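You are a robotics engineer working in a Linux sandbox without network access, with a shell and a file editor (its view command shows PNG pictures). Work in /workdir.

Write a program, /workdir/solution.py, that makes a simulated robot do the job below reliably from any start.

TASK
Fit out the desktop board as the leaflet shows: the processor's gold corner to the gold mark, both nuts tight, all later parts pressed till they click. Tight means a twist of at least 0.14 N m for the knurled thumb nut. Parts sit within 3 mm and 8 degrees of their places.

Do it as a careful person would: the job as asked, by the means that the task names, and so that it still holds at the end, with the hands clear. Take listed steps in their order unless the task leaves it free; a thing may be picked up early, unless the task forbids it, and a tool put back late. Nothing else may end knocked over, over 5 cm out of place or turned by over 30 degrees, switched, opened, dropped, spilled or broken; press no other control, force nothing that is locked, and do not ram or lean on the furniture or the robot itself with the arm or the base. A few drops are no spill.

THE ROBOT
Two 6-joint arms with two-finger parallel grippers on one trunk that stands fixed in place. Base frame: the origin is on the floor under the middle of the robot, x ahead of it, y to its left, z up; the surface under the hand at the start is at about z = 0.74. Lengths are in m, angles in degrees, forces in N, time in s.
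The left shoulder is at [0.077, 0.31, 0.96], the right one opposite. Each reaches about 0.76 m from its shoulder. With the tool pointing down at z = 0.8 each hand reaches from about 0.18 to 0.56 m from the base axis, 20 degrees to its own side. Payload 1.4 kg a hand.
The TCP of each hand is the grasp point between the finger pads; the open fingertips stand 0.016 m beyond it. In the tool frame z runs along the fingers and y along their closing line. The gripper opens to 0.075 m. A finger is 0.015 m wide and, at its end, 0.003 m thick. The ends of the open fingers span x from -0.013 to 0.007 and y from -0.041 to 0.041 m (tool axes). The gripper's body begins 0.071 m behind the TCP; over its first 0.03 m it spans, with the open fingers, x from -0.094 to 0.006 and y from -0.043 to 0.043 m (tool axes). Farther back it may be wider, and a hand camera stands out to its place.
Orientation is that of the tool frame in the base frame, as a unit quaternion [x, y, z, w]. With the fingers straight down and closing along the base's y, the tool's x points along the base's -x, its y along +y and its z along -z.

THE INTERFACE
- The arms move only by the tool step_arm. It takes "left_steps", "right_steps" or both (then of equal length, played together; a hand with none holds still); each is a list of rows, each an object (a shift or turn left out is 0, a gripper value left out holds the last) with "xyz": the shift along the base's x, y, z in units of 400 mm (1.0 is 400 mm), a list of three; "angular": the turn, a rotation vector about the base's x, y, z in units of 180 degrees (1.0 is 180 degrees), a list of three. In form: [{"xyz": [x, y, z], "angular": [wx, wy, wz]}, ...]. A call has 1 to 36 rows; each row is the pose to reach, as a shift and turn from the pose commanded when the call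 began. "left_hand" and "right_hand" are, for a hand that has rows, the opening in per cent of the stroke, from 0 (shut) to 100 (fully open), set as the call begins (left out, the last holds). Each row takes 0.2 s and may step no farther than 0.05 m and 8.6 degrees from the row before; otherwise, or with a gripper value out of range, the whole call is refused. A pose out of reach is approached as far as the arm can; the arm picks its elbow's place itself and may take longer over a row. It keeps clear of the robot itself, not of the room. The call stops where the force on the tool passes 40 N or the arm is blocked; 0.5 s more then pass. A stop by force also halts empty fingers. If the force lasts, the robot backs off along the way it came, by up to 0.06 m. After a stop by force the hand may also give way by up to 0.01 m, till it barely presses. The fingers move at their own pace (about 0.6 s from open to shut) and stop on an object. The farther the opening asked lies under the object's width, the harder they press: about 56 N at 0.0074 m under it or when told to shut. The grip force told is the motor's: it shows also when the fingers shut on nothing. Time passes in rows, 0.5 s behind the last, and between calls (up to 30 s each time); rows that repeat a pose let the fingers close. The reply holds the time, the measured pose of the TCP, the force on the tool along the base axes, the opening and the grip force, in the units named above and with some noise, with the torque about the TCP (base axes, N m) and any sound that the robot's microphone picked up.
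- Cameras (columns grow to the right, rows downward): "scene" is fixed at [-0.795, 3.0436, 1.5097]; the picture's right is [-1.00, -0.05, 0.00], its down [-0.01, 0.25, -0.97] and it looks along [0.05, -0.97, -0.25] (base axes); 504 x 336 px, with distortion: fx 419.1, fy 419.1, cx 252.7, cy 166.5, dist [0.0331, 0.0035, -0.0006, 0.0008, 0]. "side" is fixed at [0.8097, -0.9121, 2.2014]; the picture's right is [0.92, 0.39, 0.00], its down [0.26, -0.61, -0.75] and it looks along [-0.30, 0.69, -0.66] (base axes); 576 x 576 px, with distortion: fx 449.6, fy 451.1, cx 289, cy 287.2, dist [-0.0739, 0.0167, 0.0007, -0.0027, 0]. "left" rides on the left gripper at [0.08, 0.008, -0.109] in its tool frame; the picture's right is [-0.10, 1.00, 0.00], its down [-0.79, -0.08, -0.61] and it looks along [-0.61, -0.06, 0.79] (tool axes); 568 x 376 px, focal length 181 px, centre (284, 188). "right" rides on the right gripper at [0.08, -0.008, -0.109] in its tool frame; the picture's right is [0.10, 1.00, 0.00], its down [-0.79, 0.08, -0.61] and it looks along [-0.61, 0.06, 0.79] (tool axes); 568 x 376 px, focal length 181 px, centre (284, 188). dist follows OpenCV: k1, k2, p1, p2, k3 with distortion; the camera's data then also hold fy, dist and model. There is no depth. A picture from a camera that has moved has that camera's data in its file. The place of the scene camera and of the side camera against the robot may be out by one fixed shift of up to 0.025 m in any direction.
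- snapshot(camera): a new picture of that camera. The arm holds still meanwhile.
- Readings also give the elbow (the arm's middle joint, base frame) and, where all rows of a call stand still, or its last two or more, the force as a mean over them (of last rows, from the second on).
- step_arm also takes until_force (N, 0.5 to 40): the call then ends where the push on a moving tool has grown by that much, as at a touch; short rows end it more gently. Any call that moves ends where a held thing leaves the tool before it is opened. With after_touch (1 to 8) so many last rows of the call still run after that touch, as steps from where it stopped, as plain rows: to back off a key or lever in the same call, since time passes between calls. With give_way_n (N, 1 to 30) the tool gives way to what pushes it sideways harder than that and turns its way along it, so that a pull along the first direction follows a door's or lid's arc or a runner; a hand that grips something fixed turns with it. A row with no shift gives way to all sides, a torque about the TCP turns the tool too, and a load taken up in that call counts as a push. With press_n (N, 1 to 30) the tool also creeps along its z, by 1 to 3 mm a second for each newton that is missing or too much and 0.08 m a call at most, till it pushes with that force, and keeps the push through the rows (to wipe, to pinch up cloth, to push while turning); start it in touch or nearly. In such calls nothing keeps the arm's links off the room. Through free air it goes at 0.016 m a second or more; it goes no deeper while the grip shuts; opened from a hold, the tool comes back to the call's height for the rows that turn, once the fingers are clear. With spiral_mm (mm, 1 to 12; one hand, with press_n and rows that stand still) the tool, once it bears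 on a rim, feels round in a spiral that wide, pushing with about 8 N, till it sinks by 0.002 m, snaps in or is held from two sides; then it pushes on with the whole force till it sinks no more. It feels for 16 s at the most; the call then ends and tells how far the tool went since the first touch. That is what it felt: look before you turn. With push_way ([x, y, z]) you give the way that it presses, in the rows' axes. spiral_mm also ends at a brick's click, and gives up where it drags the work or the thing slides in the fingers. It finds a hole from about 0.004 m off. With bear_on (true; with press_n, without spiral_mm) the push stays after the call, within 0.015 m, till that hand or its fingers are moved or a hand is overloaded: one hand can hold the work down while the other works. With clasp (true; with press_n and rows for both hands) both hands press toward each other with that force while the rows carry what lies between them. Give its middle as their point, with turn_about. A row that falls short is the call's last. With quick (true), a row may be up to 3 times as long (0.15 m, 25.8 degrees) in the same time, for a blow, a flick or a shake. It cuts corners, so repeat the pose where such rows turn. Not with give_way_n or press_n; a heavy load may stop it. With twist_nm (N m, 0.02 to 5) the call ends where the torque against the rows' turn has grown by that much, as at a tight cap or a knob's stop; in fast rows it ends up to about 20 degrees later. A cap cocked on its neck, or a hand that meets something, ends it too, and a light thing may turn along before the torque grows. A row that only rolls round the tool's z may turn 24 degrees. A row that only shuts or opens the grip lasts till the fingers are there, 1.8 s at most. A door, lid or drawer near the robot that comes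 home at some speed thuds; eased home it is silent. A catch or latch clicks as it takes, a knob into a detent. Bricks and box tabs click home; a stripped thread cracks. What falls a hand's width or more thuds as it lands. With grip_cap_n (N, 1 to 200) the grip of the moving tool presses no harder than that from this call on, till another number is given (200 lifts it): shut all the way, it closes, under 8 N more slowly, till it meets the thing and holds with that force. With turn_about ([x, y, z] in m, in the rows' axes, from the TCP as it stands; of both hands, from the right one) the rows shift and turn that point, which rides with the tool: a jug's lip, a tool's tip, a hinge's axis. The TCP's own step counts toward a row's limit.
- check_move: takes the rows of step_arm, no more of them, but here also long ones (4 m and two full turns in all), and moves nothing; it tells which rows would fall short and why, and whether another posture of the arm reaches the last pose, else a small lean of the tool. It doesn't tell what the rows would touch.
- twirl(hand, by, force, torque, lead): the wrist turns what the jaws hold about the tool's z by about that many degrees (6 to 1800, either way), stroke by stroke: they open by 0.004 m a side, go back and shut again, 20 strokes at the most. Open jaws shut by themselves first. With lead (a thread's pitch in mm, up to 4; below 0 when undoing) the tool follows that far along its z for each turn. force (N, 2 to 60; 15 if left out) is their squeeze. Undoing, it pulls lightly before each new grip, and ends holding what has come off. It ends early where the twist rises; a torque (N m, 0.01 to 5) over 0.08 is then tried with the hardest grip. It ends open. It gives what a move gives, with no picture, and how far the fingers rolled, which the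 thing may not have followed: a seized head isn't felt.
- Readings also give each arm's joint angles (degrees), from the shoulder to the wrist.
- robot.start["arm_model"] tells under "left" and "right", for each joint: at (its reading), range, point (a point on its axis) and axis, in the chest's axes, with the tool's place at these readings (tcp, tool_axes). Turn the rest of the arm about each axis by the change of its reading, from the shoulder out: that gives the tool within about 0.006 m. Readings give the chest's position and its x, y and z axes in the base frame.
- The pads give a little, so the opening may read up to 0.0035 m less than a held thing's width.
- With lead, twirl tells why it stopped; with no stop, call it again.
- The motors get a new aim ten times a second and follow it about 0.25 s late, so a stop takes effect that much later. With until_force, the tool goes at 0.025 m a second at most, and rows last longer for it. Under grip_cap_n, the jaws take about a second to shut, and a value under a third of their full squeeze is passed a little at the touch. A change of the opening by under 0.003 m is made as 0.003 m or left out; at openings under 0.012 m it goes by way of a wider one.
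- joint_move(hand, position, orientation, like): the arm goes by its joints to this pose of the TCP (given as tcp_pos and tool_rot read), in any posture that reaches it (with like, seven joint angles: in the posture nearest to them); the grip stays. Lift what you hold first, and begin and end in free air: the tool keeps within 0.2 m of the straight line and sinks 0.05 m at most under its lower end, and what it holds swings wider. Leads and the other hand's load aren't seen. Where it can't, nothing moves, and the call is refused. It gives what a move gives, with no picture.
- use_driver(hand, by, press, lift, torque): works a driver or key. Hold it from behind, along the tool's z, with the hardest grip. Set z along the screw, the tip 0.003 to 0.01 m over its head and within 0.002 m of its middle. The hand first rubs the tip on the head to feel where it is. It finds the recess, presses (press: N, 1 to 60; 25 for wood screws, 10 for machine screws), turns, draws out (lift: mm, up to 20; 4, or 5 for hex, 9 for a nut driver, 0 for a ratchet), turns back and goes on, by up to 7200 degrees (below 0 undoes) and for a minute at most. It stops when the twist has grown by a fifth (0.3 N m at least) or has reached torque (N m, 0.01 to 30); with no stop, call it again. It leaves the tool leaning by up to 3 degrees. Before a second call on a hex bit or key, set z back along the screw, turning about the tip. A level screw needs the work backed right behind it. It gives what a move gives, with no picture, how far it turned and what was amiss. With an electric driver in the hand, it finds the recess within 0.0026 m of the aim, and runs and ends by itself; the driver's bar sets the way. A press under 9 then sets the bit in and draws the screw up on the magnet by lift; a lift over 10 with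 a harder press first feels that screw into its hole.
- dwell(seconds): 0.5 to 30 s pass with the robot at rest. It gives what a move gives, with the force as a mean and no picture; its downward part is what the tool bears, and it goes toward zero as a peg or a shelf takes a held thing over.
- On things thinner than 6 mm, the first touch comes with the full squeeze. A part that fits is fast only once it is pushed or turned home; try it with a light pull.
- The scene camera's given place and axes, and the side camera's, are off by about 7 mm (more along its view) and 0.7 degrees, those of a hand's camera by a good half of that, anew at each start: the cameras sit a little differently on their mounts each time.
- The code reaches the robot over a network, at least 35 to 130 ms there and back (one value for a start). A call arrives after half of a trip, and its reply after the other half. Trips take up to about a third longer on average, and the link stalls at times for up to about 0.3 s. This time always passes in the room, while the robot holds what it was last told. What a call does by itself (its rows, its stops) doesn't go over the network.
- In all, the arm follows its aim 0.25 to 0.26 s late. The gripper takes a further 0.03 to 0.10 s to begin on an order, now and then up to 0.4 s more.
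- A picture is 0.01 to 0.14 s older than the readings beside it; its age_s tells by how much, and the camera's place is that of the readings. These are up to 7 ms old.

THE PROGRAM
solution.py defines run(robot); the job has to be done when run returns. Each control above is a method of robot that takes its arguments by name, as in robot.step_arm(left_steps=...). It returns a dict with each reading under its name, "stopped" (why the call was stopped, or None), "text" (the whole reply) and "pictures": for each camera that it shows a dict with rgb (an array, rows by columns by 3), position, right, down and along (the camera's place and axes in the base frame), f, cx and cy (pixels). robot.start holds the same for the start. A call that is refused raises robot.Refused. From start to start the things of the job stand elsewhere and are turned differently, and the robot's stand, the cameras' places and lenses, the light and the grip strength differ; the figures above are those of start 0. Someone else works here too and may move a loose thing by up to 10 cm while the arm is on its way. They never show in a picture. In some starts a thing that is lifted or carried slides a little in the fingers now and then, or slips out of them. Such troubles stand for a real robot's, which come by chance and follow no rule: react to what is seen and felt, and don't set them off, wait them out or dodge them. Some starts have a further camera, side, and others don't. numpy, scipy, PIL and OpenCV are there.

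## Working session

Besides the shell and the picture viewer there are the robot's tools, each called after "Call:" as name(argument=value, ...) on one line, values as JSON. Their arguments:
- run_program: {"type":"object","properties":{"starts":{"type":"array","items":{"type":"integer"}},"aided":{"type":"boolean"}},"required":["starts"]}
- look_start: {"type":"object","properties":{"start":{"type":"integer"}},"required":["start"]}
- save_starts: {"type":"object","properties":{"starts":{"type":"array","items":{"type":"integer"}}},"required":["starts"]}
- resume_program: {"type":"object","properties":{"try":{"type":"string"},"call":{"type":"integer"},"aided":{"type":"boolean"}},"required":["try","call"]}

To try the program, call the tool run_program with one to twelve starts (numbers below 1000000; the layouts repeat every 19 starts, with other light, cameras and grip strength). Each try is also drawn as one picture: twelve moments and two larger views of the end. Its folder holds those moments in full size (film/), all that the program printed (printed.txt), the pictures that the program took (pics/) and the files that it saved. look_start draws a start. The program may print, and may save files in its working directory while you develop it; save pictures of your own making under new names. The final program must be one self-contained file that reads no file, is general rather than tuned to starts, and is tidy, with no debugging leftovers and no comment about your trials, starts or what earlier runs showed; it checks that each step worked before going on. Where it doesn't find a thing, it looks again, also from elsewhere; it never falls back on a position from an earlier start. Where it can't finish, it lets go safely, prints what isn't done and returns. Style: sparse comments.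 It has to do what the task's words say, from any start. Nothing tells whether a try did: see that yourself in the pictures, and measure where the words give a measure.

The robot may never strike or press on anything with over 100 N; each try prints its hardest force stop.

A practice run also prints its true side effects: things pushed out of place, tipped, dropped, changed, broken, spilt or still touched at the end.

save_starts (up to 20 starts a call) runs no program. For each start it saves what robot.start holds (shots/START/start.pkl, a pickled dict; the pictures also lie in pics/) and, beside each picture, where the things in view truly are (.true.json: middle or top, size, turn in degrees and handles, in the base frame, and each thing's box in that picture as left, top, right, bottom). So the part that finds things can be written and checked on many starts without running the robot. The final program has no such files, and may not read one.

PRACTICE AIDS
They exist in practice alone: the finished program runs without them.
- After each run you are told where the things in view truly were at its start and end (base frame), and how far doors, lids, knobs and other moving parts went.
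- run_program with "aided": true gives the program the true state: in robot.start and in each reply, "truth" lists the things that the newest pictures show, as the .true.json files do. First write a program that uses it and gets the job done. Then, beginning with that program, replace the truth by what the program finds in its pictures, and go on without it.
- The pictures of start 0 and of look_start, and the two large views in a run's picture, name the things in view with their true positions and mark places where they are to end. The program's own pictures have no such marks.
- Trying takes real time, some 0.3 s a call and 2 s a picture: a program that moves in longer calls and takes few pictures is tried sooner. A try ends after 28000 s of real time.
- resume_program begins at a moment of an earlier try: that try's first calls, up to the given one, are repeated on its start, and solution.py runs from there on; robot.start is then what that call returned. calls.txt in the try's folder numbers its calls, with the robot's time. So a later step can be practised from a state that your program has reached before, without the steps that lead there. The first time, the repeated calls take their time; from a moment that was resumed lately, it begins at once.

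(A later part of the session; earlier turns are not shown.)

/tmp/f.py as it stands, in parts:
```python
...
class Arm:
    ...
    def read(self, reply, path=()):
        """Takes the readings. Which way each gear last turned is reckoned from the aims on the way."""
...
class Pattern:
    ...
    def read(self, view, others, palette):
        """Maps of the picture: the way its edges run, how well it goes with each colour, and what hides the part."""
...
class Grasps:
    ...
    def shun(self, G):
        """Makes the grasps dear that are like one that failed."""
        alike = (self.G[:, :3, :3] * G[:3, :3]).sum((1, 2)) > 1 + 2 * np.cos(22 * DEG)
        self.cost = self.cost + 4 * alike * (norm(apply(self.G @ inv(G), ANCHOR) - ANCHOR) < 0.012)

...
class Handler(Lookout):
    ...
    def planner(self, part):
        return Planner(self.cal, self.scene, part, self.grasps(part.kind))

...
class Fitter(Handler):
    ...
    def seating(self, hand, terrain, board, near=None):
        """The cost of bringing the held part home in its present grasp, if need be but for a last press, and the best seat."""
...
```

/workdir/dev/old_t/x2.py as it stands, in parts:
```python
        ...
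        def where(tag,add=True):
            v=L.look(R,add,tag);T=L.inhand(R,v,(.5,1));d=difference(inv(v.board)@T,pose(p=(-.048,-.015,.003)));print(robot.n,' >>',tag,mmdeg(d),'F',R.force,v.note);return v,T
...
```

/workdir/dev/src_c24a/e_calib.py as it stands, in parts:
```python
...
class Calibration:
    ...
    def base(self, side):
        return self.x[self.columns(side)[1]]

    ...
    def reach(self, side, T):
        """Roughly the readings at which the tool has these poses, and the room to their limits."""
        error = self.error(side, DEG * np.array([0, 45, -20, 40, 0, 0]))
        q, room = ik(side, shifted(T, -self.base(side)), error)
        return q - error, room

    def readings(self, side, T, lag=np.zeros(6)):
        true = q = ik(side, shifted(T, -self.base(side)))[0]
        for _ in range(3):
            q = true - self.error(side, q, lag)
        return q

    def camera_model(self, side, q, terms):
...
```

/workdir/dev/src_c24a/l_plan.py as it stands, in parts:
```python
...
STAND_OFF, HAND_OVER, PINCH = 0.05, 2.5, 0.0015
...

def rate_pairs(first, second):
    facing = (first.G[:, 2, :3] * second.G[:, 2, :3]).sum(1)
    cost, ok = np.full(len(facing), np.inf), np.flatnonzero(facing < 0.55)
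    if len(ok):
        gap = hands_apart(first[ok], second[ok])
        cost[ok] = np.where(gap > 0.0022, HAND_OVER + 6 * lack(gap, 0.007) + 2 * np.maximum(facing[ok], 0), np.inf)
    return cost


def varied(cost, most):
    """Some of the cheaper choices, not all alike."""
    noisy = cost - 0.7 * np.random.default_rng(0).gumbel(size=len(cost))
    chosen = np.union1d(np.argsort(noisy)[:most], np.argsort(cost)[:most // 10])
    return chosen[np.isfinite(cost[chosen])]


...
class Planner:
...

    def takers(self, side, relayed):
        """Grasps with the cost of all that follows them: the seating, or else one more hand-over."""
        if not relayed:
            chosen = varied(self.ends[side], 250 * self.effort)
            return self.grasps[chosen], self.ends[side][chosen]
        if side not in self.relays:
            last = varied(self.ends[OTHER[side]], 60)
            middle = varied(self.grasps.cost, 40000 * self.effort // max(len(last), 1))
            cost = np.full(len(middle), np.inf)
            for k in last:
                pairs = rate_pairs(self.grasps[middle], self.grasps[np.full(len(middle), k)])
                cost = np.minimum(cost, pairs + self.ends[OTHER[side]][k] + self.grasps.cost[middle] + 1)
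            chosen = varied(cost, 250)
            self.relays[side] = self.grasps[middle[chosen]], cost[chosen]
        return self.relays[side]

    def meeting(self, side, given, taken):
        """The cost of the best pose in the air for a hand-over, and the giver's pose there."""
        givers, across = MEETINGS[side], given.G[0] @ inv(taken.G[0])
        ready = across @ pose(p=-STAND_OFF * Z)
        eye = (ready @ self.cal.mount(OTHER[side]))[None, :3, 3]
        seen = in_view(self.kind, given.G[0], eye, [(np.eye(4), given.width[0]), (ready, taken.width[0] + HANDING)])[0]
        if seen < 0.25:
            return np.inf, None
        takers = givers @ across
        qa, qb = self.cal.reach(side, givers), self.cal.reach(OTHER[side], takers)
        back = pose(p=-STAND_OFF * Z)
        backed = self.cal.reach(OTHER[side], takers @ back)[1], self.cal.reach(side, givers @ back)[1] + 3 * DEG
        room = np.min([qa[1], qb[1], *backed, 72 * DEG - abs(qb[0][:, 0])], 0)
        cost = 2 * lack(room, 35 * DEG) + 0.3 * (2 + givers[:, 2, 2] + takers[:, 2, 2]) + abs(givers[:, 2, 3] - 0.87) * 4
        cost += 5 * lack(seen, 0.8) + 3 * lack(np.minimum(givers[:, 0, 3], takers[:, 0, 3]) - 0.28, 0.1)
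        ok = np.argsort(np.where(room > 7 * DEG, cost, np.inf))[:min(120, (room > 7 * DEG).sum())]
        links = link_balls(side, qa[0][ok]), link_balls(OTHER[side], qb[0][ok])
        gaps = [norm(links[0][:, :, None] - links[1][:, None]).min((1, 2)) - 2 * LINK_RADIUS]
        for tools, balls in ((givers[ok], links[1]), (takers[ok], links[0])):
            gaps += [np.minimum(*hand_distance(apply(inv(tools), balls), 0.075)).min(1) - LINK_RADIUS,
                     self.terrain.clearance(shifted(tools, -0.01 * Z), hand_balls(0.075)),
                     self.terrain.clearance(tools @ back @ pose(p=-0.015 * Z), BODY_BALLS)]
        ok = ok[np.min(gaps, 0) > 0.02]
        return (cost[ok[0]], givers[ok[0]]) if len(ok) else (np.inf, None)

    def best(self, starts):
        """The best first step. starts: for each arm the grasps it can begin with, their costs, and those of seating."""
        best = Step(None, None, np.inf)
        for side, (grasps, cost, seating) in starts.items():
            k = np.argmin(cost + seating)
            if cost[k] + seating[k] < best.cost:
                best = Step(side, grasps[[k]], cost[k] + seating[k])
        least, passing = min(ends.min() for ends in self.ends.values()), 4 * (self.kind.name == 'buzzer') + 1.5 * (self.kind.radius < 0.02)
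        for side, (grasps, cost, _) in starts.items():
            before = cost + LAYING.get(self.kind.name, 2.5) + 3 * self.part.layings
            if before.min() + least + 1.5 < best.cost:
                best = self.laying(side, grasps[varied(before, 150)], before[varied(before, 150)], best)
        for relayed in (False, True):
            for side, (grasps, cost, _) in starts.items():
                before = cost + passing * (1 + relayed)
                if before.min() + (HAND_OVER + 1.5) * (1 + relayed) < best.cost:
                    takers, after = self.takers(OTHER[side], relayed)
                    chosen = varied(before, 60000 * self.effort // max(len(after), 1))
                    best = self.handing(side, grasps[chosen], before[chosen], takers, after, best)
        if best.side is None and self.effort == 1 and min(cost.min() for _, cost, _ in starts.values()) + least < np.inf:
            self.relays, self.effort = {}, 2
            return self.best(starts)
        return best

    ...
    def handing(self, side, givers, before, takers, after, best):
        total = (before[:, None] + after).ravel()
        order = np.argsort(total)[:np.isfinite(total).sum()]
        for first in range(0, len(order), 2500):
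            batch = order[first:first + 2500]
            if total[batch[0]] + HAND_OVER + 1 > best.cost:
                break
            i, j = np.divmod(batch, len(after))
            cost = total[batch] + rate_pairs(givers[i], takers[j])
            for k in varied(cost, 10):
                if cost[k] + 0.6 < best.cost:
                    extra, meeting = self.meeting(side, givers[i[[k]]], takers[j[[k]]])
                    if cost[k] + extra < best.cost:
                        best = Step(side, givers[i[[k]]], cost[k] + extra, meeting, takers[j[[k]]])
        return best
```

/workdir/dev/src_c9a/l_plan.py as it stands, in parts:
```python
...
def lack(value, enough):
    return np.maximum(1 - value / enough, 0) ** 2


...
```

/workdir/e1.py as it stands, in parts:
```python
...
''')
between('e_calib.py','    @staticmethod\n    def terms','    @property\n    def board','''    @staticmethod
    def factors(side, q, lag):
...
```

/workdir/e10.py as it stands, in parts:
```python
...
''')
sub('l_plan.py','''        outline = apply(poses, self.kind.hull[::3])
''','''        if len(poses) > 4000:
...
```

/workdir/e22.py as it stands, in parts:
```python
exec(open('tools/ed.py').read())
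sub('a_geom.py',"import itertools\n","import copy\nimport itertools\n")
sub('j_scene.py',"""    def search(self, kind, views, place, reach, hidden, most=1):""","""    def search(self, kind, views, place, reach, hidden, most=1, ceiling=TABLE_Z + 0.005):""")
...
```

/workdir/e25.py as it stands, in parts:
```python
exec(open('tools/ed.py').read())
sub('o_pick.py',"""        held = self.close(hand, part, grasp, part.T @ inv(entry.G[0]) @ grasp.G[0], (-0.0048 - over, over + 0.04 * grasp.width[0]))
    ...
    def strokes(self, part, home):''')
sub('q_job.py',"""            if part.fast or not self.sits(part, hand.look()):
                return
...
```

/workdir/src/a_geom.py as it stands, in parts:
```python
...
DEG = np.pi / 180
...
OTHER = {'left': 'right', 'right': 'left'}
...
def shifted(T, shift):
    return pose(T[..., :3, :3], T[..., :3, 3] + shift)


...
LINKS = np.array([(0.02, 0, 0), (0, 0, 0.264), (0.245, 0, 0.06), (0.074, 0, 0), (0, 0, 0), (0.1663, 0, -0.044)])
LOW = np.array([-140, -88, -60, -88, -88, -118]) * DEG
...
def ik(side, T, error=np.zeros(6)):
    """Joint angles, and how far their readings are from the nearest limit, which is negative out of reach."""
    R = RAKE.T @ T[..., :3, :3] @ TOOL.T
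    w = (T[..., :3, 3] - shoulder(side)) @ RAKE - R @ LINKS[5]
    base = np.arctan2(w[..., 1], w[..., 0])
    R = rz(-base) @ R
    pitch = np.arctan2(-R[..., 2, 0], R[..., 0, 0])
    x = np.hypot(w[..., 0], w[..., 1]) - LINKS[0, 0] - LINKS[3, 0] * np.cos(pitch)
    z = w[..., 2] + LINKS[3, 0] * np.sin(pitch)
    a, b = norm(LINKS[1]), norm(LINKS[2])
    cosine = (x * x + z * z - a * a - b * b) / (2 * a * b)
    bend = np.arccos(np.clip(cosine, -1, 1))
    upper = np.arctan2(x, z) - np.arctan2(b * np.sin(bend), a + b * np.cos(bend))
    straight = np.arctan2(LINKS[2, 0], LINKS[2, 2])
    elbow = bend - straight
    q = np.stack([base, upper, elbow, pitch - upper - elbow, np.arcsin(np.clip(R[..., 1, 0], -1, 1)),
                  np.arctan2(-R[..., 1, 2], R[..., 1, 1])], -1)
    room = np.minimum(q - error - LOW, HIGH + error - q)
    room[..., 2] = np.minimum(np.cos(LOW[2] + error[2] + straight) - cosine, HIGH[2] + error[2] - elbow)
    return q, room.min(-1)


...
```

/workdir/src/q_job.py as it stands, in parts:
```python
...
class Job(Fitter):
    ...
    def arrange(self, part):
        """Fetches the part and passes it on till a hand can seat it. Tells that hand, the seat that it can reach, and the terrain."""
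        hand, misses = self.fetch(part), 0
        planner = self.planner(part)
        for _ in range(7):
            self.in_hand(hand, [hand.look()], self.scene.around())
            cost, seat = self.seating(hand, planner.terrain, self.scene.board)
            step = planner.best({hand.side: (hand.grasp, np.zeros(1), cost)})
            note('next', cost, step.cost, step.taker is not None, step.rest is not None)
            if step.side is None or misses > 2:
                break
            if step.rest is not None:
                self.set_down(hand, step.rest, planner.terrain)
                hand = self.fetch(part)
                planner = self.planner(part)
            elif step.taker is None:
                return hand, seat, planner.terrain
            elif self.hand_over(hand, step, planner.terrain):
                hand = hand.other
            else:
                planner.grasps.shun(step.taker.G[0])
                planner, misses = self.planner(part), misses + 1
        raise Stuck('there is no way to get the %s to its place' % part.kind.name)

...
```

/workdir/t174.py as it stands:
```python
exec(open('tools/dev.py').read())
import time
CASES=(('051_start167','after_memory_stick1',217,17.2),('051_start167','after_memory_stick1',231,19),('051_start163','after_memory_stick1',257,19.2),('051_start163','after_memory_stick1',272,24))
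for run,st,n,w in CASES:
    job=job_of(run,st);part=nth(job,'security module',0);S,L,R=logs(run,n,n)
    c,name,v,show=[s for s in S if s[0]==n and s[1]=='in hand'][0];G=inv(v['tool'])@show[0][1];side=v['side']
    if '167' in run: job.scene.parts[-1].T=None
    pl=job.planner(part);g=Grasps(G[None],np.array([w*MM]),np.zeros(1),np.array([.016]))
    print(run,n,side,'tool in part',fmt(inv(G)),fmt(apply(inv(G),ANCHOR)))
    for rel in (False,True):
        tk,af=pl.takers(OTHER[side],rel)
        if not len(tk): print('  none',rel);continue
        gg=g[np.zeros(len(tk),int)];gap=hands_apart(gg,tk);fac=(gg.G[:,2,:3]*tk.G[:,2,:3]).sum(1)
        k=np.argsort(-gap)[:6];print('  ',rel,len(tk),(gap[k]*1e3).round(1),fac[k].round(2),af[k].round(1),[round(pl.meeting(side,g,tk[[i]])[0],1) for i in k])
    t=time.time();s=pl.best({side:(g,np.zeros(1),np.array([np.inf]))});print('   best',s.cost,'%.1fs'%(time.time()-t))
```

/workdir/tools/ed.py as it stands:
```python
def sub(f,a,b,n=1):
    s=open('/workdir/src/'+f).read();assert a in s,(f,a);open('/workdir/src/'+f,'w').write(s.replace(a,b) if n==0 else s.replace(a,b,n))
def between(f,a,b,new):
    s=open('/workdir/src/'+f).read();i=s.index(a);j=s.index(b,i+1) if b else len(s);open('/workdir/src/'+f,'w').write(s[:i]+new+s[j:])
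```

```bash
cd /workdir; cp -r src dev/src_c25a; cat > e26.py <<'E'
exec(open('tools/ed.py').read())
sub('a_geom.py','''    """Joint angles, and how far their readings are from the nearest limit, which is negative out of reach."""''',
'''    """Joint angles, and how far their readings are from the nearest limit. Out of reach that is negative, and the arm points the way."""''')
sub('a_geom.py','''    bend = np.arccos(np.clip(cosine, -1, 1))
    upper = np.arctan2(x, z) - np.arctan2(b * np.sin(bend), a + b * np.cos(bend))
    straight = np.arctan2(LINKS[2, 0], LINKS[2, 2])
''','''    straight = np.arctan2(LINKS[2, 0], LINKS[2, 2])
    bend = np.arccos(np.clip(cosine, -1, np.cos(LOW[2] + error[2] + straight - 1.2 * DEG)))
    upper = np.arctan2(x, z) - np.arctan2(b * np.sin(bend), a + b * np.cos(bend))
''')
sub('e_calib.py','''        true = q = ik(side, shifted(T, -self.base(side)))[0]
        for _ in range(3):
            q = true - self.error(side, q, lag)
        return q
''','''        q = self.reach(side, T)[0]
        for _ in range(3):
            error = self.error(side, q, lag)
            q = ik(side, shifted(T, -self.base(side)), error)[0] - error
        return q
''')
sub('l_plan.py','''def rate_pairs(first, second):''','''def rate_pairs(first, second, least):''')
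sub('l_plan.py','''np.where(gap > 0.0022, HAND_OVER + 6 * lack(gap, 0.007) + 2 * np.maximum(facing[ok], 0), np.inf)''',
'''np.where(gap > least, HAND_OVER + 6 * lack(gap, 0.007) + 12 * lack(gap, 0.004) + 2 * np.maximum(facing[ok], 0), np.inf)''')
between('l_plan.py','    def takers(self','    def meeting(self','''    def takers(self, side, relays):
        """Grasps with the cost of all that follows them: so many more hand-overs, and the seating."""
        if not relays:
            chosen = varied(self.ends[side], 250 * self.effort)
            return self.grasps[chosen], self.ends[side][chosen]
        if (side, relays) not in self.relays:
            later, after = self.takers(OTHER[side], relays - 1)
            last = varied(after, 60) if len(after) else []
            middle = varied(self.grasps.cost, 40000 * self.effort // max(len(last), 1))
            cost = np.full(len(middle), np.inf)
            for k in last:
                pairs = rate_pairs(self.grasps[middle], later[np.full(len(middle), k)], 0.0022 / self.effort)
                cost = np.minimum(cost, pairs + after[k] + self.grasps.cost[middle] + 1)
            chosen = varied(cost, 250)
            self.relays[side, relays] = self.grasps[middle[chosen]], cost[chosen]
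        return self.relays[side, relays]

''')
sub('l_plan.py','''        for relayed in (False, True):
            for side, (grasps, cost, _) in starts.items():
                before = cost + passing * (1 + relayed)
                if before.min() + (HAND_OVER + 1.5) * (1 + relayed) < best.cost:
                    takers, after = self.takers(OTHER[side], relayed)
''','''        for relays in range(1 + self.effort):
            for side, (grasps, cost, _) in starts.items():
                before = cost + passing * (1 + relays)
                if before.min() + (HAND_OVER + 1.5) * (1 + relays) < best.cost:
                    takers, after = self.takers(OTHER[side], relays)
''')
sub('l_plan.py','rate_pairs(givers[i], takers[j])','rate_pairs(givers[i], takers[j], 0.0022 / self.effort)')
sub('q_job.py','''            if step.side is None or misses > 2:
                break
''','''            if step.side is None or misses > 2:
                planner.grasps.shun(hand.grasp.G[0])
                break
''')
E
cat tools/ed.py; python3 e26.py; (ulimit -v 3000000; timeout 250 python3 -u t174.py 2>&1 | grep "best\|Err\|line")
```

```text
def sub(f,a,b,n=1):
    s=open('/workdir/src/'+f).read();assert a in s,(f,a);open('/workdir/src/'+f,'w').write(s.replace(a,b) if n==0 else s.replace(a,b,n))
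def between(f,a,b,new):
    s=open('/workdir/src/'+f).read();i=s.index(a);j=s.index(b,i+1) if b else len(s);open('/workdir/src/'+f,'w').write(s[:i]+new+s[j:])
   best 25.736368137971674 3.6s
   best 36.65552852725742 4.1s
   best 24.354093474633384 4.2s
   best 22.808175897536742 3.5s
```

```bash
cd /workdir && ls && wc -l src/*.py && ls runs 2>/dev/null | tail -30
```

```text
__pycache__
b.sh
boards.pkl
caldata.pkl
data
dev
e1.py
e10.py
e2.py
e20.py
e21.py
e22.py
e23.py
e24.py
e25.py
e26.py
e3.py
e4.py
e5.py
e6.py
e7.py
e8.py
e9.py
final.py
kin8.pkl
look.py
mk.sh
n.sh
o1.txt
o2.txt
o3.txt
pics
poses8.pkl
pv.py
runs
sfm.py
sfm8.pkl
shots
show.py
solution.py
src
start0
t100.py
t101.py
t102.py
t103.py
t104.py
t105.py
t106.py
t107.py
t108.py
t109.py
t110.py
t111.py
t112.py
t113.py
t114.py
t115.py
t116.py
t117.py
t118.py
t119.py
t120.py
t121.py
t122.py
t123.py
t124.py
t125.py
t126.py
t127.py
t128.py
t129.py
t130.py
t131.py
t132.py
t140.py
t141.py
t142.py
t143.py
t144.py
t145.py
t146.py
t147.py
t148.py
t150.py
t151.py
t152.py
t153.py
t154.py
t155.py
t156.py
t160.py
t161.py
t162.py
t163.py
t164.py
t165.py
t166.py
t167.py
t170.py
t171.py
t172.py
t173.py
t174.py
t175.py
t46.py
t50.py
t51.py
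t52.py
t53.py
t54.py
t55.py
t56.py
t57.py
t58.py
t59.py
t60.py
t61.py
t62.py
t65.py
t66.py
t67.py
t68.py
t69.py
t70.py
t71.py
t72.py
t73.py
t74.py
t75.py
t76.py
t77.py
t78.py
t79.py
t80.py
t81.py
t82.py
t83.py
t84.py
t85.py
t86.py
t87.py
t88.py
t89.py
t90.py
t91.py
t92.py
t93.py
t94.py
t95.py
t96.py
t97.py
t98.py
t99.py
tab.py
tools
v
vw.py
x10.py
x11.py
x12.py
x13.py
x14.py
x15.py
x16.py
x17.py
x5.py
x6.py
x7.py
x8.py
x9.py
xlib.py
   162 src/a_geom.py
   131 src/b_render.py
   192 src/c_models.py
   162 src/d_track.py
   162 src/e_calib.py
   105 src/f_arm.py
    96 src/g_terrain.py
   210 src/h_find.py
   117 src/h_seek.py
   106 src/i_kinds.py
   214 src/j_scene.py
   117 src/k_grasp.py
   264 src/l_plan.py
   275 src/m_hand.py
   370 src/n_look.py
   330 src/o_pick.py
   265 src/p_seat.py
   176 src/q_job.py
   131 src/z_dev.py
  3585 total
049_start145
049_start146
049_start147
049_start149
049_start150
049_start151
050_start152
050_start153
050_start154
050_start156
050_start158
050_start159
050_start161
050_start162
050_start163
050_start167
050_start169
050_start170
051_start152
051_start153
051_start154
051_start156
051_start158
051_start159
051_start161
051_start162
051_start163
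051_start167
051_start169
051_start170
```

```bash
cd /workdir && cat src/q_job.py
```

```text
# ---------------------------------------------------------------- the job

PATIENCE = 1400


class Job(Fitter):
    def fetch(self, part):
        """Picks a part up. Tells the hand that holds it."""
        for hand in self.hands.values():
            if hand.part is part:
                return hand
        if any(hand.part for hand in self.hands.values()):
            raise Stuck('a hand is not free')
        part.fetches, places = part.fetches + 1, []
        while len(places) < 18 and sum(norm(place - places[-1]) < 0.008 for place in places) < 8:
            self.locate(part)
            places.append(part.middle)
            hand = None if self.make_room(part) else self.pick(part, self.planner(part))
            if hand:
                part.fetches = 0
                return hand
        part.decoys.append(places[-1])
        part.lose(places[-1])
        raise Stuck('the %s could not be picked up' % part.kind.name)

    def make_room(self, part):
        """Lays the video card down elsewhere if it stands before a part that is hard to get at. Tells whether it did."""
        card = self.scene.parts[-1]
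        if card.state != 'home' or part.state != 'loose' or card.T is None:
            return False
        hard = part.fetches > 1 or part.misses > 1 or len(part.drags) > 1 or beyond_reach(part.middle) > 0.035
        if not hard or norm(card.middle - part.middle) > 0.17 or part.middle[0] < card.middle[0] - 0.02:
            return False
        self.lay_down(self.arrange(card)[0])
        return True

    def arrange(self, part):
        """Fetches the part and passes it on till a hand can seat it. Tells that hand, the seat that it can reach, and the terrain."""
        hand, misses = self.fetch(part), 0
        planner = self.planner(part)
        for _ in range(7):
            self.in_hand(hand, [hand.look()], self.scene.around())
            cost, seat = self.seating(hand, planner.terrain, self.scene.board)
            step = planner.best({hand.side: (hand.grasp, np.zeros(1), cost)})
            note('next', cost, step.cost, step.taker is not None, step.rest is not None)
            if step.side is None or misses > 2:
                planner.grasps.shun(hand.grasp.G[0])
                break
            if step.rest is not None:
                self.set_down(hand, step.rest, planner.terrain)
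                hand = self.fetch(part)
                planner = self.planner(part)
            elif step.taker is None:
                return hand, seat, planner.terrain
            elif self.hand_over(hand, step, planner.terrain):
                hand = hand.other
            else:
                planner.grasps.shun(step.taker.G[0])
                planner, misses = self.planner(part), misses + 1
        raise Stuck('there is no way to get the %s to its place' % part.kind.name)

    def insert(self, part):
        """Brings a part into its seat and lets go of it."""
        part.layings = 0
        for offsets in np.split(SEARCH, 3):
            hand, seat, terrain = self.arrange(part)
            if self.seat(hand, seat, terrain, offsets):
                if not part.fast and self.sits(part, hand.look()):
                    part.fast = not part.kind.clicks and not part.kind.stop
                return
        self.grasps(part.kind).shun(hand.grasp.G[0])
        raise Stuck('the %s does not go into its place' % part.kind.name)

    def waits(self, part):
        """Whether a nut is run down and has to wait for the other one, so that the cooler stays level."""
        fellows = [p for p in self.scene.parts if p.kind is part.kind and p.state != 'seated']
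        return part.state == 'seated' and part.turns > LOOSE_TURNS and bool(fellows)

    def fasten(self, part):
        if part.kind.stop:
            alone = any(p.kind is part.kind and p.state != 'seated' for p in self.scene.parts)
            return self.screw(part, LOOSE_TURNS if alone else MOST_TURNS)
        for _ in range(2):
            hand = self.press_home(part)
            if part.fast or not self.sits(part, hand.look()):
                return
        if part.kind.name == 'clock cell':
            self.roll(part)
        part.state = 'seated' if part.fast else 'astray'

    def free_hands(self):
        for hand in list(self.hands.values()) * 2:
            try:
                if hand.part is not None:
                    self.lay_down(hand)
            except Slipped:
                self.mislay(hand)
            except Exception as trouble:
                note('STUCK', trouble if isinstance(trouble, Stuck) else traceback.format_exc()[-700:])
                print('The %s hand cannot let go: %s' % (hand.side, trouble))

    def mislay(self, hand):
        """Gives up a part that has left the fingers."""
        part, place = hand.part, apply(hand.load, hand.part.model.middle)
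        note('SLIP', part.kind.name, hand.load)
        hand.part = None
        part.lose(np.r_[place[:2], TABLE_Z + 0.01])
        hand.glide(shifted(hand.tool, 0.02 * Z))

    def fit_part(self, part):
        """Some tries to bring a part into its seat and make it fast."""
        for _ in range(3):
            if part.fast or self.waits(part) or part.spent > PATIENCE:
                return
            began = self.hands['left'].reply['t']
            try:
                if part.state != 'seated':
                    self.insert(part)
                if part.state == 'seated' and not part.fast:
                    self.fasten(part)
            except Slipped as slip:
                self.mislay(slip.hand)
            except Exception as trouble:
                note('STUCK', trouble if isinstance(trouble, Stuck) else traceback.format_exc()[-700:])
                print('Trouble with the %s: %s' % (part.kind.name, trouble))
                self.free_hands()
            part.spent += self.hands['left'].reply['t'] - began

    def mend(self):
        """Refits a part that has been heard to pop out of its seat. The tall ones are the likeliest."""
        fast = [part for part in self.scene.parts if part.fast and part.kind.clicks]
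        if sum(hand.clicks for hand in self.hands.values()) >= len(fast):
            return
        note('POPPED')
        for part in sorted(fast, key=lambda p: -p.T[2, 3] - p.model.high[2])[:5]:
            if all(self.sits(part, view) for view in self.close_up(part, ())):
                self.press_home(part)
                part.fast, found = True, part.fast
            else:
                part.fast, part.spent, found = False, 0, True
                self.fit_part(part)
            if found:
                break
        self.hands['left'].clicks = sum(part.fast for part in fast) - self.hands['right'].clicks

    def work(self):
        self.survey()
        for step in self.steps:
            parts = [part for part in self.scene.parts if part.kind in step]
            for part in parts * 3:
                self.fit_part(part)
            self.mend()
            if not all(part.fast for part in self.scene.parts if part.kind in step or part.state in ('seated', 'astray')):
                raise Stuck('a step of the leaflet could not be finished')

    def withdraw(self):
        """Lets go of everything and takes the hands out of the way."""
        for hand in self.hands.values():
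            try:
                self.free_hands()
                hand.park(self.scene.terrain() if self.scene else Terrain([], 0.83))
            except Exception as trouble:
                print('The %s hand stays where it is: %s' % (hand.side, trouble))


def run(robot):
    job = Job(robot)
    try:
        job.work()
    except Exception as trouble:
        print('Stopped:', trouble)
    job.withdraw()
    undone = [part.kind.name for part in job.scene.parts if not part.fast] if job.scene else ['everything']
    print('Not done: ' + ', '.join(undone) if undone else 'The board is fitted out.')
```

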